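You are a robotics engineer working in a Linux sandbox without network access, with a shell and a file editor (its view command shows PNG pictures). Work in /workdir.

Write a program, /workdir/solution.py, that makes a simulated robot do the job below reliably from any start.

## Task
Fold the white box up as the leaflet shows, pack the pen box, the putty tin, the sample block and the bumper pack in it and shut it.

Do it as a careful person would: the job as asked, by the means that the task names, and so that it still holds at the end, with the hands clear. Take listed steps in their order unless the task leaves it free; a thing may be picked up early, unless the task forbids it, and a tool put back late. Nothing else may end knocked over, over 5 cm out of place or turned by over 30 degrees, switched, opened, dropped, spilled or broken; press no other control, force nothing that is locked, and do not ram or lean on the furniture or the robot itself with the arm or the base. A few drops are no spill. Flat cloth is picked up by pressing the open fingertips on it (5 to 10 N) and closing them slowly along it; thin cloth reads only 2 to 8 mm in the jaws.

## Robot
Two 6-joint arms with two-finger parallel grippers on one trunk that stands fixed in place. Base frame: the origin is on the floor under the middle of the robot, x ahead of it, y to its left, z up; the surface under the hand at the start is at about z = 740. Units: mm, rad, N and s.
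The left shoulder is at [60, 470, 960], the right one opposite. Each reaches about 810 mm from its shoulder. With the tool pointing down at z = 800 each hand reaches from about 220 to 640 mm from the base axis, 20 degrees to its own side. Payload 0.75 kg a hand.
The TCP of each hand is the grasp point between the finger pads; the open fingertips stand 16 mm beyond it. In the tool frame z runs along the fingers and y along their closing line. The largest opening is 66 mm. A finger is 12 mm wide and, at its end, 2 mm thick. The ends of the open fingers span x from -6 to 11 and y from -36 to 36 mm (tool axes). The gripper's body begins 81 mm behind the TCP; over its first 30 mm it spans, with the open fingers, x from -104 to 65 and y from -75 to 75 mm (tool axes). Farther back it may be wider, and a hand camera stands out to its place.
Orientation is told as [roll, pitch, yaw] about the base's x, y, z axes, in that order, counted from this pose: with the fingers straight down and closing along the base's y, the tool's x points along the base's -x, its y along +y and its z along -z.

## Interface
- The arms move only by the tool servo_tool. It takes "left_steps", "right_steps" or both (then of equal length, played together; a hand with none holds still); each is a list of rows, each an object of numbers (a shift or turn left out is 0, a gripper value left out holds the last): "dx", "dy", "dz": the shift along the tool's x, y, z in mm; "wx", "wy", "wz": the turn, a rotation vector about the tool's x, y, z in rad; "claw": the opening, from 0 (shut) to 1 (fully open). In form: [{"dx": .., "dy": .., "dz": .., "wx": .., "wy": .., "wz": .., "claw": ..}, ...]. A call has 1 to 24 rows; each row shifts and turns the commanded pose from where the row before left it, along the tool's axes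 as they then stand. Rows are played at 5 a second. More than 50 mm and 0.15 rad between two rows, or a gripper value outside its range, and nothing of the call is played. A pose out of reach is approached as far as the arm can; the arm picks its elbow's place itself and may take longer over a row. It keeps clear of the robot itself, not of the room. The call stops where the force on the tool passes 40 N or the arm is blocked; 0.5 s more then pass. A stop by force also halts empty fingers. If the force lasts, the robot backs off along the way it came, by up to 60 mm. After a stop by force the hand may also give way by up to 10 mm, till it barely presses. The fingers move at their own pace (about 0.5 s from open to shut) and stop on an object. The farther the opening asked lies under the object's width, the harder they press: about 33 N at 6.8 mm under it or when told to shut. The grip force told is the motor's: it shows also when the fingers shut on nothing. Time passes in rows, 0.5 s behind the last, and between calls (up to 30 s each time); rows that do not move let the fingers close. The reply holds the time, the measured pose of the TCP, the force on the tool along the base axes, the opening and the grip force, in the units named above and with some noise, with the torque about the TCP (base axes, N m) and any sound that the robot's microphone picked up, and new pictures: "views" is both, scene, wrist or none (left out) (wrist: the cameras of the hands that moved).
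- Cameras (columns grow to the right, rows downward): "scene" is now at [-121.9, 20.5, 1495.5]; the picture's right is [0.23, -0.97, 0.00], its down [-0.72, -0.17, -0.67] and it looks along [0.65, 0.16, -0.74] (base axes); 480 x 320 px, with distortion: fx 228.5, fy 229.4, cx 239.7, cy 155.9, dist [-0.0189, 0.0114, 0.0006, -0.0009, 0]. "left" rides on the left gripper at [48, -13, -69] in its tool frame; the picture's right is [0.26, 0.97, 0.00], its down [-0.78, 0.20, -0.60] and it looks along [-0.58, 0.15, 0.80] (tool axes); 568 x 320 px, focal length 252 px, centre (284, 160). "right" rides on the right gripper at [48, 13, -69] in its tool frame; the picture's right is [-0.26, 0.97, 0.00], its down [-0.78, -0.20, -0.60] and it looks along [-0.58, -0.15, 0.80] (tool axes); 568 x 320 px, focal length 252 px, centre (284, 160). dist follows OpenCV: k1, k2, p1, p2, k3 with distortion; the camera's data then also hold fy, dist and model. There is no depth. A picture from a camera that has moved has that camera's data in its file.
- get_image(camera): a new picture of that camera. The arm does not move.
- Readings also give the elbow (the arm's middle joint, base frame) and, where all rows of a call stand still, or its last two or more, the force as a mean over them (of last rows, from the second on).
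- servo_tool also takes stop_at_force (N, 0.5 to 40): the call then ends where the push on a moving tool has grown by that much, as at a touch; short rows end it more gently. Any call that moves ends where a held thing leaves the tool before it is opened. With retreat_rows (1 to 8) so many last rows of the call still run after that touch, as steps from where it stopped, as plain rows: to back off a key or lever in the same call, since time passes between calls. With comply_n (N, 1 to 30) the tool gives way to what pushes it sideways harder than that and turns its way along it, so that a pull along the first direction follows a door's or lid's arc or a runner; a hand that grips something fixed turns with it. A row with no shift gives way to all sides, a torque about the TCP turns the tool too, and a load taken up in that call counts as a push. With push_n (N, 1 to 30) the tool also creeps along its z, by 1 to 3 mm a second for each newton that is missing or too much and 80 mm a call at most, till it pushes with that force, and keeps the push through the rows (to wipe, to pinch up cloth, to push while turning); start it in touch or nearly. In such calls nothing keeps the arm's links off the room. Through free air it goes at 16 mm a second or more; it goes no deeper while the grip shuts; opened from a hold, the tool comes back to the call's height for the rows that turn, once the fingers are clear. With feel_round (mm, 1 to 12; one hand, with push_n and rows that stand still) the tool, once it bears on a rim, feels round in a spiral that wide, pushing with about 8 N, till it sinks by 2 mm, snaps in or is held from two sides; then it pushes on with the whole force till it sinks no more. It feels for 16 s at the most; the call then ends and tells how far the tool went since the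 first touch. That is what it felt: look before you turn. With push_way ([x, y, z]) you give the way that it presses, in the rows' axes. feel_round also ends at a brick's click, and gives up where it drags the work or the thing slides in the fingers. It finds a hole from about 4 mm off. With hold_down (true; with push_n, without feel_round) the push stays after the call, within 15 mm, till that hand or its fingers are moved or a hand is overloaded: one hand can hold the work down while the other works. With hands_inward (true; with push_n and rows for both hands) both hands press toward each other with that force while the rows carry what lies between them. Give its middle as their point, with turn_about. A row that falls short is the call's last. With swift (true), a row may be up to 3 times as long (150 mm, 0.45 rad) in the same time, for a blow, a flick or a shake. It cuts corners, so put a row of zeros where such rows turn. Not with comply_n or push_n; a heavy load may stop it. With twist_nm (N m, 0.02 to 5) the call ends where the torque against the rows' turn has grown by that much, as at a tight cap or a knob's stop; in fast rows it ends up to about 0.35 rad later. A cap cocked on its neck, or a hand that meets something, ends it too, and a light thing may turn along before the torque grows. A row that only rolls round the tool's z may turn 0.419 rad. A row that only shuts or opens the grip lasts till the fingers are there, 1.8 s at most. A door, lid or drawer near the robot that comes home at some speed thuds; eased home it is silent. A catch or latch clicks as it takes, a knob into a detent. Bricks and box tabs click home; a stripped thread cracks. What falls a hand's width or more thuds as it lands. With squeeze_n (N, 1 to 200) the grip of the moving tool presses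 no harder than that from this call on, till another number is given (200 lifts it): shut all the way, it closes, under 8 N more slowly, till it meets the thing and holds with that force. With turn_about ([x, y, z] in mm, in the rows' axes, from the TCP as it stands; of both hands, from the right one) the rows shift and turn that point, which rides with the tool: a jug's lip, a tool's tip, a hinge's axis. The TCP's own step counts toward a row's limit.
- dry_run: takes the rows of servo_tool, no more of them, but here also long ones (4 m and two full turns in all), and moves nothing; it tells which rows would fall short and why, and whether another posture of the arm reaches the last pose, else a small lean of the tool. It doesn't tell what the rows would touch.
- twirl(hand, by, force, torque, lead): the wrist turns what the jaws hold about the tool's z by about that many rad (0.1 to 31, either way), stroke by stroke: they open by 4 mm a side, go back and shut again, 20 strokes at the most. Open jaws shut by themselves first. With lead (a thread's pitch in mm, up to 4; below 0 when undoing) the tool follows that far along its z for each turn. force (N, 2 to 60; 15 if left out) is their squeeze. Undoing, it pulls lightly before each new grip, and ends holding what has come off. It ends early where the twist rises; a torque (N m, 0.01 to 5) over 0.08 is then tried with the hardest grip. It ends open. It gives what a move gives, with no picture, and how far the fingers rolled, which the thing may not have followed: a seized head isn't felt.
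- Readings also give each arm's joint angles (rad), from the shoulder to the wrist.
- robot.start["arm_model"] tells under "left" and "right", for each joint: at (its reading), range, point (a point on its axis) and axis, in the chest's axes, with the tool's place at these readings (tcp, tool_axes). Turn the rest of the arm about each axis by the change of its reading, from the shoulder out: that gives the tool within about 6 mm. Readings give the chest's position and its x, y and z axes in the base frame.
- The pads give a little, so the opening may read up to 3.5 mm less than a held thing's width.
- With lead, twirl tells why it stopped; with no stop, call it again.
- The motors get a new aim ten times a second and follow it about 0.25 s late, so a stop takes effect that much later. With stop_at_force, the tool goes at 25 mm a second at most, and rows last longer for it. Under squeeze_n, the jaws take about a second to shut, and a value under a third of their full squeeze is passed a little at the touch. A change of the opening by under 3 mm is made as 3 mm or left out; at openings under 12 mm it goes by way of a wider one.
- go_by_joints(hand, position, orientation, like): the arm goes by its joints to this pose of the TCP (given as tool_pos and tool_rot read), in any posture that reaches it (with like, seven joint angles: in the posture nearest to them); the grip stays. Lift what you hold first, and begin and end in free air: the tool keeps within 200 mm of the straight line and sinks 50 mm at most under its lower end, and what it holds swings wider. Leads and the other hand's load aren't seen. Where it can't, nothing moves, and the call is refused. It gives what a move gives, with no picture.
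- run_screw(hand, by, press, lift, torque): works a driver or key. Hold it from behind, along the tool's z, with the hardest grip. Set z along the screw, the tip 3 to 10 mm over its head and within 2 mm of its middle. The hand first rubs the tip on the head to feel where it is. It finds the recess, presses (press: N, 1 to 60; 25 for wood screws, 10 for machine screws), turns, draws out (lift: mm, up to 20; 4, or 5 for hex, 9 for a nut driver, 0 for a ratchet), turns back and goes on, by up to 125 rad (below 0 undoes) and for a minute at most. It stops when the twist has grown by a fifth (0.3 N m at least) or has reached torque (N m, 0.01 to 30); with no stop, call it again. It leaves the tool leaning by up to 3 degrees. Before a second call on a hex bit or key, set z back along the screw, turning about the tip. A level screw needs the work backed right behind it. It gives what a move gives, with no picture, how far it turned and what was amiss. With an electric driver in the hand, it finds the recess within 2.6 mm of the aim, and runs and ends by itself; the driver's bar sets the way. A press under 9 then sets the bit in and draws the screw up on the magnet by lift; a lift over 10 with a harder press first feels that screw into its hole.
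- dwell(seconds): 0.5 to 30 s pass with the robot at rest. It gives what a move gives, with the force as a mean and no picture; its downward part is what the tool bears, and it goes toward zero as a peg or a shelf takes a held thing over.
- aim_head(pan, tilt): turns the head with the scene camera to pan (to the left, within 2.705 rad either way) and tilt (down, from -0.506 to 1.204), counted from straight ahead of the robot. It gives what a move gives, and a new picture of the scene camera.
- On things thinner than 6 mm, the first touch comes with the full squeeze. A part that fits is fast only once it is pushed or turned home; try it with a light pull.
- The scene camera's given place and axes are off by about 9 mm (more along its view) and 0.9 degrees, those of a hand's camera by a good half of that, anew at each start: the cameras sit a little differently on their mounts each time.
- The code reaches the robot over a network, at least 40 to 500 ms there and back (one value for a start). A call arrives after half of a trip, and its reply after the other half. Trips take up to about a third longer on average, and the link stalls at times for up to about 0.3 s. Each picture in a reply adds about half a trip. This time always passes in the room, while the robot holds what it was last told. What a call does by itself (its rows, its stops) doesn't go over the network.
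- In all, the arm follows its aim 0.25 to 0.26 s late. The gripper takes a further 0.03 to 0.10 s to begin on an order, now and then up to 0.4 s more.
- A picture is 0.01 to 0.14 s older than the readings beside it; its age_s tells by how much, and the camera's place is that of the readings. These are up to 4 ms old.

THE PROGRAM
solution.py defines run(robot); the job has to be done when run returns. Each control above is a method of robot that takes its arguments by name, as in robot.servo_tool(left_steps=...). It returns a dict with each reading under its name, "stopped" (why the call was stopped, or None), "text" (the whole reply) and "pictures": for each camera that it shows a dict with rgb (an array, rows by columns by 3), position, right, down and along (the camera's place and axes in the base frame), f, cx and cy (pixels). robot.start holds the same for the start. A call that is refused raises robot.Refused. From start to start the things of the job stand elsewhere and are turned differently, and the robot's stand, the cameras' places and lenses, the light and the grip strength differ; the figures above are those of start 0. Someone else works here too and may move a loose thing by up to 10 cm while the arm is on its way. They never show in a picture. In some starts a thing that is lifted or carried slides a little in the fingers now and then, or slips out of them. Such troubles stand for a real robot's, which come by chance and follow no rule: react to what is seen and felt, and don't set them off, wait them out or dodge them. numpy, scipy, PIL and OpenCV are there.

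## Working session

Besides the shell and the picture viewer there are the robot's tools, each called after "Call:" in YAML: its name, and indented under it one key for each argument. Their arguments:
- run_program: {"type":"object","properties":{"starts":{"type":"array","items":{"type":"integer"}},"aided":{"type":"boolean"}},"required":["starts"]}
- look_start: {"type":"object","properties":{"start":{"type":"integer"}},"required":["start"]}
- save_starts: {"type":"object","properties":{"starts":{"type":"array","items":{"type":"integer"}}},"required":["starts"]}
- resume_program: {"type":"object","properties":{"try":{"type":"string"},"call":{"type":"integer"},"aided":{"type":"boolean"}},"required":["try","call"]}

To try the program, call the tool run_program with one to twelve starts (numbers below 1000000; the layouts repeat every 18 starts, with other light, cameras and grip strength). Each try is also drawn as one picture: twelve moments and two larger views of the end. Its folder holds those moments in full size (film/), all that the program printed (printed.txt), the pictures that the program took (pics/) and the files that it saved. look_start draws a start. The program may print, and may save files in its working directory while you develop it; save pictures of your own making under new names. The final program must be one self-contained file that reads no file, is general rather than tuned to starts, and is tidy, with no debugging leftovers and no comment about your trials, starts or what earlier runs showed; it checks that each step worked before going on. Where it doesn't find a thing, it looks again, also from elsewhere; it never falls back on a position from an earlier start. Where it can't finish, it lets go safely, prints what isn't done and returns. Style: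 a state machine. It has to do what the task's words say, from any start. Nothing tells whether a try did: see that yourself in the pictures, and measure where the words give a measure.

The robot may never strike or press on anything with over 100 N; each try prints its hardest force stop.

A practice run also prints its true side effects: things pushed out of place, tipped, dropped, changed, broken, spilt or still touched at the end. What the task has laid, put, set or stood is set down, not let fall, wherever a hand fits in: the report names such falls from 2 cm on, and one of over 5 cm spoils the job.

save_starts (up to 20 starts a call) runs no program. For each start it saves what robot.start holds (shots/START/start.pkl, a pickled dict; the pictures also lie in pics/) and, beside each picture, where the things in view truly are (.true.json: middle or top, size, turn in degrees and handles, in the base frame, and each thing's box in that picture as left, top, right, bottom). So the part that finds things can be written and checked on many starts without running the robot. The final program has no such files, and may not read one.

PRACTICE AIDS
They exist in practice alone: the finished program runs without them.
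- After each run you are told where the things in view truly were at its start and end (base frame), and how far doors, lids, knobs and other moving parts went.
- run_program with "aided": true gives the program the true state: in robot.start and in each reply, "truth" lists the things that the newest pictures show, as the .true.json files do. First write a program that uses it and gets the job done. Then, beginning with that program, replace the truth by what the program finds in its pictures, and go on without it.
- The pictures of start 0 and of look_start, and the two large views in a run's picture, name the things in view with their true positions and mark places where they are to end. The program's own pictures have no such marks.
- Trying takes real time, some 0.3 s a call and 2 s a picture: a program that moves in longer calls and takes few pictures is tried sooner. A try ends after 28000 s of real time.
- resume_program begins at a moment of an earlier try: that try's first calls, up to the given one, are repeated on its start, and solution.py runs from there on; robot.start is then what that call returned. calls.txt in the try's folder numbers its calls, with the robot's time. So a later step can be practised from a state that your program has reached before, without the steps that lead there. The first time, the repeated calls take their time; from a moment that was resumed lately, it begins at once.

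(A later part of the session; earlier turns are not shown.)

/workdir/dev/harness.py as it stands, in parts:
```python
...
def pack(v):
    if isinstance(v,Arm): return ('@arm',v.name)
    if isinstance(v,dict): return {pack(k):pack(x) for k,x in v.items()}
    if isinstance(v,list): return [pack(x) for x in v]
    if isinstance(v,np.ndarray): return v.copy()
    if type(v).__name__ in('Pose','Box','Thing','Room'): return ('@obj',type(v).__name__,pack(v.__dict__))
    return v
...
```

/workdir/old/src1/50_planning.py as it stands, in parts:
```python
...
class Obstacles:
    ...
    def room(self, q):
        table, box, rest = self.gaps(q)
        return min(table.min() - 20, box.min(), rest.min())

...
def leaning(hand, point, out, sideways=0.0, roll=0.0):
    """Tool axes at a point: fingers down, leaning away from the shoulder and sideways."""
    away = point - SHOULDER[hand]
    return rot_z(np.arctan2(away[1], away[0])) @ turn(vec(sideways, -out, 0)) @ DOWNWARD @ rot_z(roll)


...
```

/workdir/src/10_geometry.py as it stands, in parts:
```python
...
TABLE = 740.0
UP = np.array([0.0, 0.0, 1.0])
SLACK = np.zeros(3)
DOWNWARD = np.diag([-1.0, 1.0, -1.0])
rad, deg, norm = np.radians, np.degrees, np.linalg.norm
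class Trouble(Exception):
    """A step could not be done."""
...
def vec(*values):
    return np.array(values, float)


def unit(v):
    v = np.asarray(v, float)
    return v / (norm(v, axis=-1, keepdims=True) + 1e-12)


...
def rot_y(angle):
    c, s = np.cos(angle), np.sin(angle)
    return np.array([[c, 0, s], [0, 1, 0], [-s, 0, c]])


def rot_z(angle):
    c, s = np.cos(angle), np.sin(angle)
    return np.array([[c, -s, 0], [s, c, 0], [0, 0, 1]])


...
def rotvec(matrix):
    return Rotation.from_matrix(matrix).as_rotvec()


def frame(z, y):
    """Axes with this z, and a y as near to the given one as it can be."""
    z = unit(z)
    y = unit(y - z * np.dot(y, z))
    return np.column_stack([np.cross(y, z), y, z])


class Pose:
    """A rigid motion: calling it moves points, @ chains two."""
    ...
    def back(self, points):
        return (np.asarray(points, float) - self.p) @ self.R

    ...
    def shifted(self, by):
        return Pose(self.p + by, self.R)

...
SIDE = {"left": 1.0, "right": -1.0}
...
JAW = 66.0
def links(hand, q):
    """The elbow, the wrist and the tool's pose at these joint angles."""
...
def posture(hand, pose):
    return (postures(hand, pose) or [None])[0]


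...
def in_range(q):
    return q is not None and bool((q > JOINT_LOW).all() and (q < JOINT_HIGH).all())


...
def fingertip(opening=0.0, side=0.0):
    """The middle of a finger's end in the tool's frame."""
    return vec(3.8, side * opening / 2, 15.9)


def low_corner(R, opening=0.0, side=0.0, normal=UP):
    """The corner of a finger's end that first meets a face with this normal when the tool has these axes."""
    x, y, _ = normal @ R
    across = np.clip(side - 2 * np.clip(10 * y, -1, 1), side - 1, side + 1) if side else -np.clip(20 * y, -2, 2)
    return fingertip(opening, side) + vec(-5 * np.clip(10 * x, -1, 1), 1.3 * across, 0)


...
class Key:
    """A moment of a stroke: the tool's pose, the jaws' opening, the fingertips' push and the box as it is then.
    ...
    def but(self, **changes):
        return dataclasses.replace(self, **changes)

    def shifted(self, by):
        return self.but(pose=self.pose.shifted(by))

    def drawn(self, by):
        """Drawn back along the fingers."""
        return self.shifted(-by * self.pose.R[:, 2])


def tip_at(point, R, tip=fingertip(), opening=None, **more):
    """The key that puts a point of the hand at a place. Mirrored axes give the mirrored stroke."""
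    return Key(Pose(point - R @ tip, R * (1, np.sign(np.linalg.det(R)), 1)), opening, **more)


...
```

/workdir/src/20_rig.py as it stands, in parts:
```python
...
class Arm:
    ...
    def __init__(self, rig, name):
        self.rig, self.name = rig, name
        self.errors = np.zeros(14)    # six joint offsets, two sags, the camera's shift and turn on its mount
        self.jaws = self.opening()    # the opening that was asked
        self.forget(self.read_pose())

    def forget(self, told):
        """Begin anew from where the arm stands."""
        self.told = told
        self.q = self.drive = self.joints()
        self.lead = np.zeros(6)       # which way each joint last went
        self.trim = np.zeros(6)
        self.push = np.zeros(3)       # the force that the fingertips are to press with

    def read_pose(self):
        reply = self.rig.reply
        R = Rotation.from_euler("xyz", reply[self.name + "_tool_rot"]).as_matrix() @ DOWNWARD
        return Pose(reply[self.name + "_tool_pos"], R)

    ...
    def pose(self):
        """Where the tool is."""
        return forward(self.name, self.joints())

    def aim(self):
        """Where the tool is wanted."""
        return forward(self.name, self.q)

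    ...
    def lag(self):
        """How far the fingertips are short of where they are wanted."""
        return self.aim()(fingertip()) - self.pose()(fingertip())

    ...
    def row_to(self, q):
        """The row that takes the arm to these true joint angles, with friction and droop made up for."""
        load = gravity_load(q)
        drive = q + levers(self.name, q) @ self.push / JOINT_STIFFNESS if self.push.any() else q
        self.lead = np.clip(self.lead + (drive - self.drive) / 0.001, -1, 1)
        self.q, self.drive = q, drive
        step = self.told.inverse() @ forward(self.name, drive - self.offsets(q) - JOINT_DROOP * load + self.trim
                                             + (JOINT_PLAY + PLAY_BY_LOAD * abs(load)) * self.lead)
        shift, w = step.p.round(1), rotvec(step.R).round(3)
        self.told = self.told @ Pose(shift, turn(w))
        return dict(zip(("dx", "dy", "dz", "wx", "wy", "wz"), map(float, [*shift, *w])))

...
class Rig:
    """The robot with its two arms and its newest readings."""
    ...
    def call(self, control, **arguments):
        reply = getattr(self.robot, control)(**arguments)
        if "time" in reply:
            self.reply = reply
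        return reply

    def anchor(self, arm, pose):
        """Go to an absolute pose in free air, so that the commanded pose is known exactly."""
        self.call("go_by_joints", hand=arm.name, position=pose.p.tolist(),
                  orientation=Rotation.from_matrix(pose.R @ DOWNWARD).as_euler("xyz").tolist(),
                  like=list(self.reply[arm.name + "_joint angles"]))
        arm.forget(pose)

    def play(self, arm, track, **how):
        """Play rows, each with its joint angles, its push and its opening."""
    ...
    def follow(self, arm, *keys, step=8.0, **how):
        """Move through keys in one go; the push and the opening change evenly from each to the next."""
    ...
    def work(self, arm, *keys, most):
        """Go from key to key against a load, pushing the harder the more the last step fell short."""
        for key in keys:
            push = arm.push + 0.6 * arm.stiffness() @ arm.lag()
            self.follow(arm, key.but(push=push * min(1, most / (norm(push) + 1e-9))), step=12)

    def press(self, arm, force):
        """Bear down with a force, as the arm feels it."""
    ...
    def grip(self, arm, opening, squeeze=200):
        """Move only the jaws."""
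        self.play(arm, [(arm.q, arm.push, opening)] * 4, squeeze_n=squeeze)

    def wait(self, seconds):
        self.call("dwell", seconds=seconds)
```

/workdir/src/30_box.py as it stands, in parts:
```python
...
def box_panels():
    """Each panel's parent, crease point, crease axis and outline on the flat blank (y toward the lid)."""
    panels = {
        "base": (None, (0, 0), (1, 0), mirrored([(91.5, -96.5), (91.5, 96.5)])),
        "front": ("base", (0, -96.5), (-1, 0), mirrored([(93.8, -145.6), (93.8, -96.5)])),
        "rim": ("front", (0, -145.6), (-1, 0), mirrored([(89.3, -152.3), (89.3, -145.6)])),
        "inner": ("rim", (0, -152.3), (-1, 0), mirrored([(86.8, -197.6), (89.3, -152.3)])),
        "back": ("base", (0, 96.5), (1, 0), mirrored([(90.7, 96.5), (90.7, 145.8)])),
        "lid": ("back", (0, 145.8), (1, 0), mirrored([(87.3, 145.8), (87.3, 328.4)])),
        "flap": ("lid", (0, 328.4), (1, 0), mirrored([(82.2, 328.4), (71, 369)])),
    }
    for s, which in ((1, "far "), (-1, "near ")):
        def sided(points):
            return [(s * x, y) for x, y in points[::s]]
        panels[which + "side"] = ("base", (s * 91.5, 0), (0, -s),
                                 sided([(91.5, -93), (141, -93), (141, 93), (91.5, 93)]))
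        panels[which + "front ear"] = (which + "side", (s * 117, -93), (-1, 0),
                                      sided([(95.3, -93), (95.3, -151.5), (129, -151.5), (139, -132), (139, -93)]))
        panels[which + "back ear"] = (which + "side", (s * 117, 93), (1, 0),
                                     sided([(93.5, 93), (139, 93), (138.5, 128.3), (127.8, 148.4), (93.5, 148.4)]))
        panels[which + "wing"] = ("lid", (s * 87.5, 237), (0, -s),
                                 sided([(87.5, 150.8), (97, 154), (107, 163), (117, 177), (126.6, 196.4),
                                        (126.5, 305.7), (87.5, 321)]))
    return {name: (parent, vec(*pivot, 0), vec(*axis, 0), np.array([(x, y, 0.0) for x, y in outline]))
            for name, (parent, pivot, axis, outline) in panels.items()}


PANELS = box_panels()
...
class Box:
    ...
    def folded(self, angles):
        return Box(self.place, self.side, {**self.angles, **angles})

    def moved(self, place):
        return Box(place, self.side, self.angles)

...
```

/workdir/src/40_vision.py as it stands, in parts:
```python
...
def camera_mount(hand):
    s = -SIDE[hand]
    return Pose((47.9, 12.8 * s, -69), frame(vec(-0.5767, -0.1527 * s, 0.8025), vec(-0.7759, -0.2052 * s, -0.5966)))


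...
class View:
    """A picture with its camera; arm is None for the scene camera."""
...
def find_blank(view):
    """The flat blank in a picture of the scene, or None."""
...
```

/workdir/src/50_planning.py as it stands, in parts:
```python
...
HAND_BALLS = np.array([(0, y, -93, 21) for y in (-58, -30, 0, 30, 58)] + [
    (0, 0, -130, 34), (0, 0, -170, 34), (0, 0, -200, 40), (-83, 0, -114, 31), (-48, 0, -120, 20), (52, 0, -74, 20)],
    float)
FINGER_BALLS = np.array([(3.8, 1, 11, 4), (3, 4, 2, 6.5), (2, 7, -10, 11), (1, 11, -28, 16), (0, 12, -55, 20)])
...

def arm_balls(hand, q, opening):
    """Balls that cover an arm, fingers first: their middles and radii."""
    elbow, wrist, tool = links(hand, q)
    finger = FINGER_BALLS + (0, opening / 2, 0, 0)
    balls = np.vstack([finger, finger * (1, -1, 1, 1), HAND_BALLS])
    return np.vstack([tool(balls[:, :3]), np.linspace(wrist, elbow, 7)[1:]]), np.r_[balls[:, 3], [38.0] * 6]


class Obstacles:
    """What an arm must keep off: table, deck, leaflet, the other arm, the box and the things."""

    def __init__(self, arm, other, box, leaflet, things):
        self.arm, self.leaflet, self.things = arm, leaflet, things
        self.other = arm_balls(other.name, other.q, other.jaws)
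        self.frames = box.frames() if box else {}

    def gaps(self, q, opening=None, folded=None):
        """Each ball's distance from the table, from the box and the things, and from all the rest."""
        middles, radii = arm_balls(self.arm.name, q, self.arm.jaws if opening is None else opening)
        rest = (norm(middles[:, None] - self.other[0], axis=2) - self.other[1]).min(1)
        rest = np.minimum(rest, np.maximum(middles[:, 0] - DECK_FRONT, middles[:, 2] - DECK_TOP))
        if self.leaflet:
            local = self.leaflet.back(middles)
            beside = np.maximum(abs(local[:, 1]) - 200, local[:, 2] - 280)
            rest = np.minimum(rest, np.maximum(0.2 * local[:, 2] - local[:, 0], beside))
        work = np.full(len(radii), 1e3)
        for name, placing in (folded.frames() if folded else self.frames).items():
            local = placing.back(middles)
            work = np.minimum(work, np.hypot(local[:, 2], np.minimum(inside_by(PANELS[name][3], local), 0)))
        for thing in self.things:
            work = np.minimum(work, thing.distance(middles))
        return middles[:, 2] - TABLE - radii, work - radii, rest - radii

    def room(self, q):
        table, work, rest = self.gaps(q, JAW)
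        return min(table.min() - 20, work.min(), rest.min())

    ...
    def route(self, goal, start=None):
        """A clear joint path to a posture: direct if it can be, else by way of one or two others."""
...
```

```bash
cd /workdir
python3 - <<'E'
p='/workdir/src/30_box.py';s=open(p).read()
a=s.index('        panels[which + "side"]');b=s.index('    return {name: (parent')
s=s[:a]+'''        side = which + "side"
        panels[side] = ("base", (s * 91.5, 0), (0, -s), sided([(91.5, -93), (141, -93), (141, 93), (91.5, 93)]))
        panels[which + "front ear"] = (side, (s * 117, -93), (-1, 0), sided(
            [(95.3, -93), (95.3, -151.5), (129, -151.5), (139, -132), (139, -93)]))
        panels[which + "back ear"] = (side, (s * 117, 93), (1, 0), sided(
            [(93.5, 93), (139, 93), (138.5, 128.3), (127.8, 148.4), (93.5, 148.4)]))
        panels[which + "wing"] = ("lid", (s * 87.5, 237), (0, -s), sided(
            [(87.5, 150.8), (97, 154), (107, 163), (117, 177), (126.6, 196.4), (126.5, 305.7), (87.5, 321)]))
'''+s[b:]
open(p,'w').write(s)
p='/workdir/src/50_planning.py';s=open(p).read()
s=s.replace('''def arm_balls(hand, q, opening):
    """Balls that cover an arm, fingers first: their middles and radii."""
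    elbow, wrist, tool = links(hand, q)
    finger = FINGER_BALLS + (0, opening / 2, 0, 0)
    balls = np.vstack([finger, finger * (1, -1, 1, 1), HAND_BALLS])''','''def arm_balls(arm, q, opening):
    """Balls that cover an arm and its load, fingers first: their middles and radii."""
    elbow, wrist, tool = links(arm.name, q)
    finger = FINGER_BALLS + (0, opening / 2, 0, 0)
    balls = np.vstack([finger, finger * (1, -1, 1, 1), HAND_BALLS] + ([arm.load.balls()] if arm.load else []))''')
s=s.replace('''    def __init__(self, arm, other, box, leaflet, things):
        self.arm, self.leaflet, self.things = arm, leaflet, things
        self.other = arm_balls(other.name, other.q, other.jaws)''','''    def __init__(self, arm, opening, other, box, leaflet, things):
        self.arm, self.opening, self.leaflet, self.things = arm, opening, leaflet, things
        self.other = arm_balls(other, other.q, other.jaws)''')
s=s.replace("arm_balls(self.arm.name, q, self.arm.jaws if opening is None else opening)","arm_balls(self.arm, q, self.opening if opening is None else opening)").replace("self.gaps(q, JAW)","self.gaps(q)")
s+='''

def viewpoint(arm, spot, obstacles, distance, avoid=()):
    """The nearest posture from which the hand's camera looks down on a spot, past the other arm."""
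    mount, ray, found = camera_mount(arm.name), unit(vec(0, -0.17, 1)), []
    middles, radii = obstacles.other
    for out, sideways, roll in itertools.product((-20, -8, 4, 16), (-20, 0, 20), range(-135, 136, 45)):
        R = leaning(arm.name, spot, out, sideways, roll)
        way = R @ mount.R @ ray
        q = posture(arm.name, Pose(spot - distance * way - R @ mount.p, R))
        if way[2] < -0.7 and in_range(q) and q[2] > 0.5 and q[4] > 0.3:
            nearest = spot - way * np.clip((spot - middles) @ way, 0, distance)[:, None]
            sight = (norm(middles - nearest, axis=1) - radii).min()
            alike = sum(max(0.0, 1.5 - norm(q - other)) for other in avoid)
            found.append((norm((q - arm.q) * (2, 2, 1, 0.5, 0.5, 0.4)) + max(0.0, 70 - sight) / 25 + 3 * alike, q))
    for _, q in sorted(found, key=lambda pair: pair[0]):
        if obstacles.room(q) > 25:
            return q
    if distance > 380:
        raise Trouble(f"the {arm.name} hand has no place to look from")
    return viewpoint(arm, spot, obstacles, distance + 50, avoid)
'''
open(p,'w').write(s)
p='/workdir/src/20_rig.py';s=open(p).read()
s=s.replace("        self.trim = np.zeros(6)\n","").replace(" + self.trim\n","\n")
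s=s.replace("        self.forget(self.read_pose())\n\n    def forget","        self.load = None\n        self.forget(self.read_pose())\n\n    def forget")
s=s.replace("        self.push = np.zeros(3)       # the force that the fingertips are to press with\n","        self.push = SLACK             # the force that the fingertips are to press with\n        self.holding = None           # the spot of the box that they hold down\n")
open(p,'w').write(s)
E
cat > src/35_things.py <<'E'


# ---------------------------------------------------------------- the things

SIZES = {"sample block": vec(75, 45, 19), "bumper pack": vec(60, 40, 20),
         "pen box": vec(115, 20, 20), "putty tin": vec(50, 50, 20)}


class Thing:
    """One of the things to pack. Its pose is that of its middle, with x along its length."""

    def __init__(self, name, pose):
        self.name, self.pose, self.size = name, pose, SIZES[name]
        self.round = name == "putty tin"

    def distance(self, points):
        return norm(np.maximum(abs(self.pose.back(points)) - self.size / 2, 0), axis=-1)

    def rim(self, level=1.0):
        """Points round its top (level 1) or its foot (level -1), anticlockwise."""
        if self.round:
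            flat = np.array([(np.cos(a), np.sin(a)) for a in rad(np.arange(0, 360, 15))])
        else:
            flat = vec((1, 1), (-1, 1), (-1, -1), (1, -1))
        return self.pose(np.column_stack([flat, np.full(len(flat), level)]) * self.size / 2)

    def balls(self):
        length, width, _ = self.size
        return np.array([(*self.pose((x, 0, 0)), 0.7 * width) for x in np.linspace(-1, 1, 5) * (length - width) / 2])


def lying(name, x, y, yaw, floor=TABLE):
    return Thing(name, Pose((x, y, floor + SIZES[name][2] / 2), rot_z(yaw)))
E
cat > src/60_job.py <<'E'


# ---------------------------------------------------------------- the workplace

class Job:
    """The robot, what it knows of the table, and the moves that all steps share."""

    def __init__(self, robot):
        self.rig = Rig(robot)
        self.arms = list(self.rig.arms.values())
        self.head_errors = np.zeros(6)
        self.box = self.leaflet = self.station = None
        self.things = {}

    def hands(self):
        """The arm at the box's front and the arm at its lid."""
        return self.arms[::-self.box.side]

    def obstacles(self, arm, opening=JAW):
        other = self.arms[arm is self.arms[0]]
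        return Obstacles(arm, opening, other, self.box, self.leaflet, list(self.things.values()))

    def view(self, arm=None):
        name = arm.name if arm else "scene"
        return View(self.rig.call("get_image", camera=name)["pictures"][name], arm, self.head_errors)

    def travel(self, arm, q, opening=JAW):
        """Go to a posture through free air."""
        self.release(arm)
        for _ in range(3):
            self.rig.play(arm, [(via, SLACK, opening) for via in self.obstacles(arm, opening).route(q) + [q]])
            if norm(arm.lag()) < 7 and norm(rotvec(arm.pose().R.T @ arm.aim().R)) < rad(2):
                return
            self.rig.anchor(arm, arm.read_pose())
        raise Trouble(f"the {arm.name} hand doesn't get to where it is sent")

    def rest(self, arm):
        self.travel(arm, posture(arm.name, REST[arm.name]))

    def best(self, arm, stroke, *choices):
        """The first of the options that lets the arm do a stroke with ease, else the easiest."""
        obstacles, best = self.obstacles(arm), (0.0, None)
        for option in itertools.product(*choices):
            ease = obstacles.ease(stroke(*option))
            if ease > best[0] + 0.02:
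                best = (ease, option)
            if ease >= 1:
                break
        if best[1] is None:
            raise Trouble(f"the {arm.name} hand has no room")
        return best[1]

    def plan(self, arm, stroke, *choices):
        return stroke(*self.best(arm, stroke, *choices))

    def approach(self, arm, key, way=25 * UP):
        self.travel(arm, posture(arm.name, key.pose.shifted(way)), key.opening)
        self.rig.follow(arm, key.but(push=SLACK))

    def leave(self, arm, by=45 * UP):
        arm.holding = None
        self.rig.follow(arm, arm.key(push=SLACK), arm.key().shifted(by), step=12)

    def release(self, arm):
        if arm.holding:
            self.leave(arm, 75 * UP)

    def look(self, *creases, arm=None, at=(0, 0, 20)):
        """Measure where the box is and how far these creases are folded. An arm that is given goes to look."""
        if arm:
            self.release(arm)
            self.travel(arm, viewpoint(arm, self.box.pose()(at), self.obstacles(arm), 270))
        self.box = track([self.view(each) for each in [None] + self.arms], self.box, creases)
        return self.box.angles


REST = {hand: Pose((300, 480 * side, 1000), DOWNWARD) for hand, side in SIDE.items()}


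def require(condition, complaint):
    if not condition:
        raise Trouble(complaint)
E
cat > src/65_folds.py <<'E'


# ---------------------------------------------------------------- strokes on the card

LEANS = (20, -20, 28, -28, 10, -10, 36, -36, 43, -43)
UPRIGHT_FIRST = (0, 10, -10) + LEANS[:4] + LEANS[6:]
FLIPS = (1, -1)
OUTER, BOTH, INNER = 1, 0, -1
WALL = 49.5
SIDES = ("near side", "far side")
FRONT_EARS = ("near front ear", "far front ear")
BACK_EARS = ("near back ear", "far back ear")
WINGS = ("near wing", "far wing")


class Across:
    """Keys with the jaws across a crease. The tool leans along the crease; flip tells which finger is the outer."""

    def __init__(self, crease, along, lean, flip):
        self.crease, self.along, self.flip = crease, along, flip
        self.upright = frame(vec(0, np.sin(rad(lean)), -np.cos(rad(lean))), vec(-flip, 0, 0))

    def key(self, finger, spot, tilt, opening=JAW, standing=False, **more):
        """A fingertip at a spot of the crease's cross-section, with the hand tilted outward."""
        R = self.crease.R @ rot_y(-rad(tilt)) @ self.upright
        side = finger * self.flip
        tip = low_corner(R, opening, side) if standing else fingertip(opening, side)
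        return tip_at(self.crease((spot[0], self.along, spot[1])), R, tip, opening, **more)


def section(*panels, off=0.0):
    """In a crease's cross-section, the end of a row of panels, each given by its bend and its width."""
    angle, spot = 0.0, np.zeros(2)
    for bend, width in panels:
        angle += rad(bend)
        spot = spot + width * vec(-np.cos(angle), np.sin(angle))
    return spot + off * vec(np.sin(angle), np.cos(angle))


def under(edge, tilt, depth):
    """Where the outer fingertip is when an edge lies so far up its pad, or as far up as the table allows."""
    way = vec(np.sin(rad(tilt + 5)), -np.cos(rad(tilt + 5)))
    return edge + way * np.clip((edge[1] - 1.5) / -way[1], 0, depth)


def hold(job, arm, spot, swings=(20, 35, 0, -20), leans=(38, 30, 20, 45, 10)):
    """Press the base to the table with both fingertips."""
    if arm.holding != spot:
        point = job.box.pose()((*spot, 1.5))

        def stroke(swing, lean):
            R = leaning(arm.name, point, lean, swing=swing)
            return [tip_at(point + height * UP, R, low_corner(R), JAW) for height in (0, 60)]

        job.approach(arm, job.plan(arm, stroke, swings, leans)[0], 60 * UP)
        job.rig.follow(arm, arm.key(push=-20 * UP))
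        arm.holding = spot
    job.rig.press(arm, 27)


def grip_wall(job, arm, name, along, leans, depth=17):
    """Take a standing wall between the jaws from above. Returns the key of the grip."""
    angle = job.box.angles[name]

    def stroke(lean, flip):
        key = Across(job.box.crease(name), along, lean, flip).key(BOTH, section((angle, WALL - depth)), 90 - angle, 30)
        return [key, key.drawn(45)]

    key, above = job.plan(arm, stroke, leans, FLIPS)
    job.approach(arm, key, above.pose.p - key.pose.p)
    pinch(job, arm, name)
    return key


def pinch(job, arm, name):
    job.rig.grip(arm, 0.0)
    require(1.0 < arm.opening() < 9.0, f"the {name} is not in the jaws")


def bite(job, arm, beside, edge, inward):
    """Set a fingertip on the table beside a flat edge and press it in. Returns how far off the edge was met."""
    job.approach(arm, beside.shifted(UP), 18 * UP)
    job.rig.follow(arm, beside.but(push=-7 * UP))
    higher = (arm.pose().p - beside.pose.p) * UP
    beside, edge = beside.shifted(higher), edge.shifted(higher)
    job.rig.follow(arm, beside.but(push=-2 * UP), edge.but(push=5 * inward - 2 * UP), edge.but(push=7 * inward - 3 * UP))
    return higher + arm.pose().p - edge.pose.p


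def prying(crease, angle, width, force):
    """The push that keeps a fingertip in a panel's edge and lifts it."""
    return crease.R @ rot_y(rad(angle)) @ (force, 0, np.interp(angle, (0, 12), (0, 170)) / width)


def fold_ear(job, arm, name, peak):
    """Sweep an ear round its crease with the shut fingers."""
    pivot, now = PANELS[name][1], job.box.angles[name]
    way = np.sign(peak - now)
    spot = vec(np.sign(pivot[0]) * 120, np.sign(pivot[1]) * 130, -9 * way)
    frames = [job.box.folded({name: angle}).frames()[name] for angle in np.linspace(now - 22 * way, peak, 12)]
    rise = 45 * np.sign(pivot[0]) * frames[0].R[:, 0]

    def stroke(slant):
        R = leaning(arm.name, frames[0](spot), *slant)
        return [tip_at(placing(spot), R, opening=0.0, push=way * placing.R[:, 2]) for placing in frames]

    slants = sorted(itertools.product((-10, 0, 10, 20, 30), (0, -15, 15)),
                    key=lambda slant: stroke(slant)[0].pose.R[:, 2] @ rise)
    keys = job.plan(arm, stroke, slants)
    job.approach(arm, keys[0], rise)
    job.rig.follow(arm, *keys[1:], step=14)
    job.rig.wait(5)
    job.rig.follow(arm, *(key.but(push=SLACK) for key in [*keys[-3:-8:-2], keys[-7].shifted(rise)]), step=16)


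def twist(job, arm, name, peak):
    """Take a wing or the flap between the jaws while the lid stands off the table, and turn it round its crease."""
    crease, s = job.box.crease(name), np.sign(PANELS[name][1][0])

    def stroke(flip, slant):
        keys = []
        for angle in np.linspace(job.box.angles[name], peak, 8):
            across = rad(np.interp(angle, (0, 90), (slant, 25)) if s else 90 - slant)
            panel = crease @ Pose(R=rot_y(rad(angle)))
            R = panel.R @ frame(vec(np.sin(across), (s or 1) * np.cos(across), 0), flip * UP)
            keys.append(tip_at(panel((-27 if s else -23, -s * 53, 0)), R, opening=0.0))
        return keys

    keys = job.plan(arm, stroke, FLIPS, (25, 15, 8) if s else UPRIGHT_FIRST)
    job.approach(arm, keys[0].but(opening=40), -45 * keys[0].pose.R[:, 2])
    pinch(job, arm, name)
    job.rig.follow(arm, *keys[1:], step=18)
    job.rig.wait(2)
    job.rig.follow(arm, *keys[-2:-5:-1], step=18)
    job.rig.grip(arm, 14)
    job.rig.follow(arm, arm.key().drawn(45), step=25)
    job.box.angles[name] = 0.55 * peak


def press_over(job, arm, name, peak):
    """Stand one finger on the lid, with the lid on the table, and draw a wing down toward it with the other."""
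    s, angles = np.sign(PANELS[name][1][0]), job.box.angles
    wide = -40 * np.cos(rad(angles[name])) - 12
    spans = [(vec(wide, 4), vec(wide + JAW, 4), down) for down in (0, 0.33, 0.66)] + [(vec(-21, 0), vec(45, 0), 1)]
    spans += [(section((angle, 28), off=-1.5) - (0, 1.5), vec(45, 0), 1) for angle in np.linspace(70, peak, 8)]

    def stroke(lean, flip):
        keys = []
        for outer, inner, down in spans:
            box = job.box.folded({crease: angles[crease] * (1 - down) for crease in ("back", "lid")})
            tilt = -deg(np.arctan2(outer[1] - inner[1], inner[0] - outer[0]))
            key = Across(box.crease(name), -25 * s, lean * s, flip).key(
                INNER, inner + (2, 1.5), tilt, min(norm(outer - inner), JAW), standing=True, box=box)
            keys.append(key.but(opening=key.opening - 2) if tilt else key)
        return keys

    keys = job.plan(arm, stroke, (25, 35, 42), FLIPS)
    job.approach(arm, keys[0], -55 * keys[0].pose.R[:, 2])
    job.rig.follow(arm, *keys[1:4], keys[3].but(push=-20 * UP), step=12)
    for key in keys[4:]:
        job.rig.follow(arm, key, step=12)
    job.rig.wait(5)
    job.rig.follow(arm, *keys[-2:5:-1], keys[5].but(push=SLACK), step=20)
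    job.leave(arm, 75 * UP)
    job.box.angles.update({name: 88, "back": 2, "lid": 2})


def sweep_lid(job, arm, back, lid):
    """Get a tilted finger under the lid's end and raise it till back wall and lid stand at these angles."""
    crease, start = job.box.crease("back"), job.box.angles
    end = "flap" if start["flap"] < 20 else "lid"

    def stroke(lean, flip):
        keys = []
        for part in np.linspace(0, 1, 9) ** 1.3:
            box = job.box.folded({name: start[name] + part * (angle - start[name])
                                  for name, angle in (("back", back), ("lid", lid))})
            edge = crease.back(box.frames()[end]((0, PANELS[end][3][:, 1].max() + 1, -1.5)))[::2]
            tilt = np.interp(box.angles["back"] + box.angles["lid"], (30, 100), (43, 6))
            keys.append(Across(crease, 0, lean, flip).key(OUTER, under(edge, tilt, 18), tilt, box=box))
        return [keys[0].shifted((-30 if end == "flap" else -55) * crease.R[:, 0])] + keys

    keys = job.plan(arm, stroke, UPRIGHT_FIRST, FLIPS)
    job.approach(arm, keys[0])
    job.rig.work(arm, *keys[1:], most=2.5)
    job.rig.wait(6)
    away = keys[5].shifted(-30 * crease.R[:, 0])
    job.rig.follow(arm, keys[8].but(push=SLACK), *keys[7:4:-1], away, away.shifted(70 * UP), step=16)
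    job.box.angles.update(back=0.4 * back, lid=0.4 * lid)
E
cat > src/70_states.py <<'E'


# ---------------------------------------------------------------- states: folding

FRONT_HOLD, BACK_HOLD = (0, -38), (-5, 62)


def hold_front(job):
    hold(job, job.hands()[0], FRONT_HOLD, (45, 35), (30,))


def bring_blank(job):
    """Drag the flat blank to where both hands reach all of it."""
    _, arm = job.hands()
    spot = vec(0, 60, 1.5)
    for _ in range(6):
        miss = job.station - job.box.place
        if norm(miss[:2]) < 10 and abs(miss[2]) < rad(3):
            return raise_near_side
        boxes = [job.box.moved(job.box.place + part * miss).pose() for part in np.linspace(0, 1.08, 4)]

        def stroke(lean):
            R = boxes[0].R.T @ leaning(arm.name, boxes[0](spot), lean)
            return [tip_at(box(spot), box.R @ R, low_corner(box.R @ R), JAW) for box in boxes]

        keys = job.plan(arm, stroke, (10, 20, 30, 40))
        job.approach(arm, keys[0])
        job.rig.follow(arm, keys[0].but(push=-12 * UP))
        job.rig.press(arm, 13)
        job.rig.follow(arm, *keys[1:], step=6)
        job.rig.follow(arm, Key(arm.pose(), push=SLACK))
        job.leave(arm)
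        job.box = job.box.moved(job.station)
        job.rest(arm)
        job.find_blank()
    raise Trouble("the blank doesn't slide to its place")


def raise_near_side(job):
    """With the far side pinned, pry the blank up by its near edge; then grip the near side and turn it up."""
    rig, (pin, arm) = job.rig, job.hands()
    span, depth, lift = 183.0, 18.0, 44.0

    def hinge(box):
        return box.crease("near side") @ Pose((span, 0, 0))

    def pinning(lean, flip):
        key = Across(job.box.crease("far side"), -15, lean, flip).key(BOTH, (-18, 1.5), 0, 0.0, standing=True)
        return [key, key.shifted(50 * UP)]

    def stroke(lean, flip):
        across = Across(hinge(job.box), 15, lean, flip)
        keys = [across.key(OUTER, (-span - WALL - gap, -1.2), 8, standing=True) for gap in (8, 0)]
        for angle in lift * np.linspace(0, 1, 12)[1:] ** 1.5:
            tilt, deep, force = (np.interp(angle, (first, lift), values)
                                 for first, values in ((12, (8, 40)), (22, (0, depth)), (18, (8, 1))))
            edge = section((angle, span + WALL), off=-1.2)
            keys.append(across.key(OUTER, under(edge, tilt, deep), tilt, standing=True,
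                                   push=prying(across.crease, angle, span + WALL, force)))
        keys.append(across.key(BOTH, section((lift, span + WALL - depth)), 42, 0.0, push=SLACK))
        for base, side, part in ((30, 28, 0), (17, 55, 0.3), (7, 78, 0.7), (2, 95, 1), (0.7, 110, 1), (0.7, 123, 1)):
            box = job.box.moved(job.box.place + part * (job.station - job.box.place))
            keys.append(Across(hinge(box), 15, lean, flip).key(
                BOTH, section((base, span), (side, WALL - depth)), 90 - base - side, 0.0))
        return keys

    job.approach(pin, job.plan(pin, pinning, (-28, -36, -20, -43), FLIPS)[0])
    rig.follow(pin, pin.key(push=-20 * UP))
    rig.press(pin, 27)
    pin.holding = "far side"
    job.look(arm=arm, at=(-80, 30, 0))
    keys = job.plan(arm, stroke, (-10, -20, 0, -28), FLIPS)
    met = bite(job, arm, *keys[:2], job.box.pose().R[:, 0])
    for first in range(2, 13, 3):
        rig.follow(arm, *(key.shifted(met) for key in keys[first:min(first + 3, 13)]))
    rig.follow(arm, keys[13].shifted(met), step=5, squeeze_n=200)
    pinch(job, arm, "near side")
    rig.wait(2)
    rig.follow(pin, pin.key(push=SLACK), pin.key().shifted(25 * UP), pin.key().shifted(25 * UP).drawn(130), step=20)
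    pin.holding = None
    job.rest(pin)
    rig.follow(arm, *keys[14:], step=14)
    rig.wait(7)
    rig.follow(arm, keys[17], keys[16].shifted(-18 * UP), step=14)
    rig.grip(arm, 30)
    rig.follow(arm, arm.key().drawn(50), step=25)
    job.box = job.box.moved(job.station).folded({"near side": 68, "far side": 22, "far wing": 15})
    angles = job.look(*SIDES, "far wing", arm=arm, at=(0, 50, 20))
    require(angles["near side"] > 50, "the near side doesn't stand")
    return raise_far_side


def raise_far_side(job):
    """Hook a finger behind the far side, which now stands a little off the table, and fold it well over."""
    rig, (arm, holder) = job.rig, job.hands()
    hold(job, holder, BACK_HOLD)
    start = job.look("far side", arm=arm, at=(70, -60, 10))["far side"]
    crease = job.box.crease("far side")

    def stroke(tilt, lean, flip):
        across = Across(crease, 35, lean, flip)
        keys = []
        for angle in np.linspace(start, 119, 10):
            tip = under(section((angle, WALL), off=-1.5), min(tilt, 85 - angle), 17)
            push = crease.R @ rot_y(rad(angle)) @ (3 * max(np.cos(rad(angle)), 0), 0, 3.5)
            keys.append(across.key(OUTER, tip, min(tilt, 105 - angle), standing=True, push=push))
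        return [keys[0].shifted(-14 * crease.R[:, 0])] + keys

    keys = job.plan(arm, stroke, (15, 8, 0), (-28, -36, -43), FLIPS)
    job.approach(arm, keys[0])
    rig.follow(arm, *keys[1:])
    rig.wait(7)
    away = keys[-6].shifted(crease.R @ (-8, 0, 35))
    rig.follow(arm, *(key.but(push=SLACK) for key in (keys[-3], keys[-6], away)), step=12)
    job.box.angles["far side"] = 68
    angles = job.look(*SIDES, arm=arm, at=(0, -100, 20))
    require(angles["far side"] > 50, "the far side doesn't stand")
    return fold_front_ears


def fold_front_ears(job):
    arm, holder = job.hands()
    hold(job, holder, BACK_HOLD)
    for name in FRONT_EARS:
        if job.box.angles[name] < 55:
            fold_ear(job, arm, name, 125)
            job.box.angles[name] = 72
    angles = job.look(*SIDES, *FRONT_EARS, arm=arm, at=(0, -90, 20))
    require(all(angles[name] > 55 for name in FRONT_EARS), "a front ear is not folded in")
    return crease_rim


def crease_rim(job):
    """Lift the blank so that a finger gets under its front end; then grip the rim and bend its crease."""
    rig, (arm, helper) = job.rig, job.hands()

    def stroke(lean, flip):
        across = Across(job.box.crease("front"), 0, lean, flip)
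        keys = [across.key(OUTER, (u, -1.2), 45, standing=True) for u in (-121, -91)]
        keys += [across.key(OUTER, section((front, 49.1), (8, beyond), off=off), 45)
                 for front, beyond, off in ((15, 37, -6), (25, 20, -6), (32, 1.5, -2))]
        keys.append(across.key(BOTH, section((32, 49.1), (8, 1.5)), 45, 0.0))
        return keys + [across.key(BOTH, section((front, 49.1), (rim, 1.5)), 85 - front - rim, 0.0) for front, rim in (
            (26, 30), (20, 50), (14, 70), (10, 90), (8, 105), (8, 114), (12, 85), (18, 60))]

    job.rest(arm)
    gripped = grip_wall(job, helper, "near side", -30, LEANS, 16)
    rig.follow(helper, helper.key().shifted(42 * UP))
    option = job.best(arm, stroke, UPRIGHT_FIRST, FLIPS)
    keys = stroke(*option)
    job.approach(arm, keys[0].shifted(3 * UP))
    rig.follow(arm, keys[1].shifted(3 * UP), keys[1].but(push=-10 * UP))
    rig.follow(helper, gripped.but(opening=None).shifted(15 * UP))
    rig.grip(helper, 30)
    rig.follow(helper, helper.key().drawn(45), step=12)
    job.look()
    hold(job, helper, BACK_HOLD)
    job.look()
    keys = stroke(*option)
    rig.follow(arm, arm.key(push=1.5 * (job.box.crease("front").R[:, 0] + UP)).shifted(8 * UP), *keys[2:5], step=10)
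    rig.work(arm, keys[4], most=8)
    rig.follow(arm, keys[5], step=4.5, squeeze_n=200)
    pinch(job, arm, "rim")
    rig.work(arm, *keys[6:12], most=4)
    rig.wait(7)
    rig.work(arm, *keys[12:], most=2)
    rig.follow(arm, arm.key(opening=20, push=SLACK), arm.key(), arm.key(), arm.key().drawn(65), step=25)
    job.box.angles.update(front=15, rim=63)
    angles = job.look(*SIDES, "front", "rim", "inner", arm=arm, at=(0, -110, 20))
    require(angles["rim"] + angles["inner"] > 40, "the rim is not creased")
    return roll_front


def roll_front(job):
    """Stand the front wall up against the ears, push the sides upright, and roll the inner wall over the ears."""
    rig, (arm, helper) = job.rig, job.hands()

    def clamping(lean, flip):
        across = Across(job.box.crease("near side"), 60, lean, flip)
        return [across.key(INNER, (28, 1.5), -8, opening, standing=True) for opening in (JAW, 26)]

    def raising(flip):
        crease, keys = job.box.crease("front"), []
        start = job.box.angles["front"]
        for angle in [start - 3] + [angle for angle in (25, 40, 55, 68, 78, 85, 89) if angle > min(start, 50)]:
            tilt = np.interp(angle, (40, 90), (35, -6))
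            across = Across(crease, 30, np.interp(tilt, (-6, 10, 35), (-22, -10, -8)), flip)
            keys.append(across.key(OUTER, under(section((angle, 50), off=-1.5), tilt, 12), tilt))
        beside = keys[0].shifted(-22 * crease.R[:, 0])
        return [beside.shifted(crease.R @ (-10, 0, 38)), beside] + keys + [across.key(OUTER, (-2, 9), -6)]

    def poking(points):
        return lambda *slant: [tip_at(point, leaning(helper.name, points[0], *slant), opening=0.0) for point in points]

    astride, clamped = job.plan(helper, clamping, (-36, -28, -43, -20), FLIPS)
    job.approach(helper, astride, 60 * UP)
    rig.follow(helper, astride.but(push=-22 * UP), squeeze_n=200)
    rig.press(helper, 27)
    job.look()
    flip, = job.best(arm, raising, FLIPS)
    keys, crease = raising(flip), job.box.crease("front")
    job.approach(arm, keys[0], 35 * UP)
    rig.follow(arm, keys[1], step=20)
    rig.work(arm, *keys[2:-5], most=6)
    rig.follow(helper, clamped.but(push=helper.push - 2 * UP), step=3)
    rig.press(helper, 28)
    rig.work(arm, *keys[-5:-1], most=6)
    rig.follow(arm, keys[-1], keys[-1].but(push=arm.push * (1, 1, 0) - 22 * UP))
    rig.follow(arm, arm.key(opening=56, push=crease.R[:, 0] - 24 * UP), *[arm.key()] * 3, squeeze_n=10)
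    rig.press(arm, 27)
    rig.follow(helper, astride.but(push=-12 * UP), step=3)
    job.leave(helper, 65 * UP)
    job.box.angles.update({"near side": 88, "near front ear": 90, "far front ear": 105, "front": 90, "rim": 55})
    job.look()

    keys = job.plan(helper, poking([job.box.crease("far side")((u, -60, 36)) for u in (-42, -28, -20, -14, -9, -5, -5)]),
                    (20, 30, 10, 40), (0, 15, -15, 30, -30), (0, 45, -45, 90))
    job.approach(helper, keys[0], 30 * UP)
    rig.work(helper, *keys[1:], most=4)
    rig.wait(3)
    rig.follow(helper, keys[2].but(push=SLACK), keys[2].shifted(35 * UP), step=5)
    job.box.angles.update({"far side": 88, "far front ear": 90})

    roof = [job.box.folded({"rim": min(bend, 95), "inner": max(bend - 95, 0)}).frames()["inner"]((60, -182.3, -4))
            for bend in (48, 65, 85, 105, 125, 140, 152, 162)]
    keys = job.plan(helper, poking(roof), (45, 50, 40), (-20, -10, -30, 0), (-60, -45, -80, 0, 100, 130))
    job.approach(helper, keys[0], 20 * UP)
    rig.work(helper, *keys[1:], most=7)

    def closing(opening):
        across = Across(job.box.crease("front"), 30, -22, flip)
        return across.key(INNER, (opening - 1.5, 1.5), -np.interp(opening, (10, 64), (0, 6)), opening, standing=True)

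    off = job.box.pose().R @ ((arm.aim().p - closing(64).pose.p) @ job.box.pose().R * (1, 0, 1))
    for openings in ((58, 52, 46, 40), (34, 28, 24, 20)):
        rig.follow(arm, *(closing(opening).shifted(off).but(push=arm.push * UP) for opening in openings), squeeze_n=200)
    job.leave(helper, crease.R @ (25, 0, 45))
    for opening in (16, 12.5, 6, 0):
        rig.follow(arm, closing(max(opening, 9.7)).shifted(off).but(opening=opening, push=-10 * UP))
    rig.wait(1)
    rolled = 6.5 < arm.opening() < 13
    rig.follow(arm, arm.key(opening=33, push=SLACK), arm.key(), arm.key())
    job.leave(arm, 60 * UP)
    require(rolled, "the inner wall is not rolled over the ears")
    job.box.angles.update(rim=80, inner=99)
    return lock_front


def lock_front(job):
    """Press on the rim till the inner wall's tabs click into their slots."""
    rig, (arm, helper) = job.rig, job.hands()
    job.look(*SIDES, arm=helper, at=(0, 0, 20))

    def stroke(lean, flip):
        return [Across(job.box.crease("front"), 0, lean, flip).key(BOTH, (5, 52), 0, 0.0, standing=True)]

    job.rest(helper)
    key, = job.plan(arm, stroke, (-10, -20, 0), FLIPS)
    job.approach(arm, key.shifted(2 * UP), 15 * UP)
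    rig.follow(arm, *(key.but(push=-force * UP) for force in (6, 12, 18, 24)))
    rig.press(arm, 27)
    job.leave(arm, 40 * UP)
    job.box.angles.update(front=89.4, rim=87.4, inner=92)
    angles = job.look(*SIDES, arm=helper, at=(0, 0, 20))
    require(all(angles[name] > 82 for name in SIDES), "the front wall doesn't hold the sides")
    return fold_back_ears


def fold_back_ears(job):
    _, arm = job.hands()
    job.rest(arm)
    hold_front(job)
    job.look(arm=arm, at=(0, 110, 20))
    for name in BACK_EARS:
        if job.box.angles[name] < 70:
            fold_ear(job, arm, name, 138)
            job.box.angles[name] = 90
    angles = job.look(*BACK_EARS, arm=arm, at=(0, 110, 20))
    require(all(angles[name] > 70 for name in BACK_EARS), "a back ear is not folded in")
    return raise_back


def raise_back(job):
    """Pry the lid's end off the table, then swing lid and back wall up."""
    rig, (_, arm) = job.rig, job.hands()
    hold_front(job)
    angles = job.look("back", "lid", "flap", arm=arm, at=(0, 300, 10))
    if angles["back"] + angles["lid"] < 4:
        crease, width = job.box.crease("lid"), 223.2

        def stroke(lean, flip):
            across = Across(crease, 0, lean, flip)
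            return [across.key(OUTER, (-width - 8, -1.2), 8, standing=True)] + [
                across.key(OUTER, section((angle, width), off=-1.2), 8, standing=True, push=prying(crease, angle, width, 8))
                for angle in 33 * np.linspace(0, 1, 9) ** 1.5]

        keys = job.plan(arm, stroke, UPRIGHT_FIRST, FLIPS)
        met = bite(job, arm, *keys[:2], crease.R[:, 0])
        keys = [key.shifted(met) for key in keys]
        for first in range(2, 10, 2):
            rig.follow(arm, *keys[first:first + 2])
        rig.wait(3)
        away = keys[-3].shifted(-18 * crease.R[:, 0])
        rig.follow(arm, *(key.but(push=SLACK) for key in (keys[-2], keys[-3], away)), step=12)
        job.box.angles.update(lid=5)
        angles = job.look("back", "lid", "flap", arm=arm, at=(0, 300, 10))
        require(angles["back"] + angles["lid"] > 2.5, "the lid doesn't come off the table")
    sweep_lid(job, arm, 62, 44)
    angles = job.look("back", "lid", "flap", *WINGS, arm=arm, at=(0, 200, 80))
    require(angles["back"] + angles["lid"] > 30, "the back wall doesn't come up")
    return crease_wings


def crease_wings(job):
    _, arm = job.hands()
    hold_front(job)
    for name, peak in ("near wing", 112), ("far wing", 112), ("flap", 95):
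        if job.box.angles[name] < 35:
            twist(job, arm, name, peak)
            angles = job.look("back", "lid", name, arm=arm, at=(0, 200, 80))
            require(angles[name] > 35, f"the {name} is not creased")
    return fold_wings


def fold_wings(job):
    _, arm = job.hands()
    hold_front(job)
    for name in WINGS:
        if job.box.angles[name] < 84:
            press_over(job, arm, name, 160)
            angles = job.look("back", "lid", name, arm=arm, at=(0, 220, 20))
            require(angles[name] > 84, f"the {name} doesn't stay folded in")
    if job.box.angles["back"] < 12:
        sweep_lid(job, arm, 65, 30)
        angles = job.look("back", "lid", "flap", arm=arm, at=(0, 200, 60))
        require(angles["back"] > 12, "the back wall doesn't come up")
    return pack


def on_lid(job, back, lid, beyond, R, side=0):
    """The key that lays a fingertip, or both, on the lid's outer face so far beyond its crease."""
    box = job.box.folded({"back": back, "lid": lid})
    face = box.frames()["lid"]
    return tip_at(face((0, 145.8 + beyond, -1.5)), R, low_corner(R, JAW, side, -face.R[:, 2]), JAW, box=box)


def stand_lid(job):
    """With the box held by its near side, push the back wall upright and bend the lid's crease."""
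    rig, (holder, arm) = job.rig, job.hands()
    grip_wall(job, holder, "near side", -45, (45, 36), 18)
    angles = job.look("back", "lid", "flap", arm=arm, at=(0, 180, 60))
    R = job.box.pose().R @ frame(vec(0, -np.sin(rad(55)), -np.cos(rad(55))), vec(1, 0, 0))
    way = [(angles["back"] - 8, angles["lid"], 160), (50, 25, 160), (68, 34, 150), (78, 36, 110), (86, 38, 70), (90, 42, 55)]
    keys = [on_lid(job, *stage, R) for stage in way]
    job.approach(arm, keys[0], -30 * R[:, 2])
    rig.work(arm, *keys[1:], most=3)
    rig.wait(7)
    rig.follow(arm, *(on_lid(job, back, lid, 55, R).but(push=SLACK) for back, lid in ((75, 35), (60, 25), (40, 18))))
    rig.follow(arm, arm.key().drawn(30), step=20)
    rig.grip(holder, 20)
    rig.follow(holder, holder.key().drawn(70), step=25)
    job.box.angles.update(back=45, lid=18)
    angles = job.look("back", "lid", "flap", arm=holder, at=(0, 0, 30))
    require(angles["back"] > 28, "the lid doesn't stand up")
    return shut_lid


def shut_lid(job):
    """One hand swings the lid down with a finger on it and one on the back wall; the other tucks the flap in."""
    rig, (tucker, arm) = job.rig, job.hands()

    def at_front(y, z, **more):
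        R = job.box.pose().R @ frame(vec(0, np.sin(rad(35)), -np.cos(rad(35))), vec(-1, 0, 0))
        return tip_at(job.box.pose()((0, y, z)), R, low_corner(R), JAW, **more)

    def behind(back, lid, beyond, tilt):
        R = job.box.crease("back").R @ rot_y(-rad(tilt)) @ frame(-UP, vec(-1, 0, 0))
        return on_lid(job, back, lid, beyond, R, INNER)

    def cornered(lid):
        below, bend = np.interp(lid, (30, 70), (20, 22)), rad(lid)
        beyond = np.sqrt(64 ** 2 - (below * np.sin(bend)) ** 2) - below * np.cos(bend) - 3 * np.tan(bend / 2) + 1
        return behind(90.5, lid, beyond, deg(np.arctan2(below + beyond * np.cos(bend), beyond * np.sin(bend))))

    job.approach(tucker, at_front(-94, 50.5))
    rig.follow(tucker, tucker.key(push=-12 * UP))
    angles = job.box.angles
    job.approach(arm, behind(angles["back"] - 10, angles["lid"] - 5, 75, 52), 30 * job.box.pose().R[:, 1])
    rig.work(arm, behind(75, 30, 70, 52), behind(86, 40, 60, 52), cornered(52), cornered(60), most=3)
    rig.follow(tucker, at_front(-94, 54, push=SLACK), at_front(-132, 54))
    job.box.angles.update(back=90.5, lid=55)
    job.look("lid", "flap")
    rig.work(arm, cornered(66), cornered(72.5), most=4)
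    job.box.angles.update(lid=71)
    job.look("lid", "flap")
    rig.work(tucker, *(at_front(y, 54) for y in (-118, -108, -100, -94, -90, -90)), most=8)
    rig.work(arm, cornered(76), most=6)
    rig.follow(tucker, at_front(-96, 54, push=tucker.push / 2))
    rig.work(arm, cornered(80), most=8)
    rig.follow(tucker, at_front(-105, 56, push=SLACK), at_front(-125, 65))
    rig.work(arm, cornered(85), cornered(88), cornered(90), most=12)
    rig.follow(arm, Key(arm.pose(), push=SLACK), Key(arm.pose()).drawn(50))
    job.box.angles.update(lid=90, flap=90)
    return inspect


def inspect(job):
    """With the hands clear, see that the lid stays down."""
    for arm in job.arms:
        job.rest(arm)
    job.rig.wait(10)
    angles = job.look("lid", "flap", arm=job.hands()[0], at=(0, -70, 40))
    job.rest(job.hands()[0])
    require(angles["lid"] > 86, "the lid doesn't stay shut")
    return None
E
```

```text
(no output)
```

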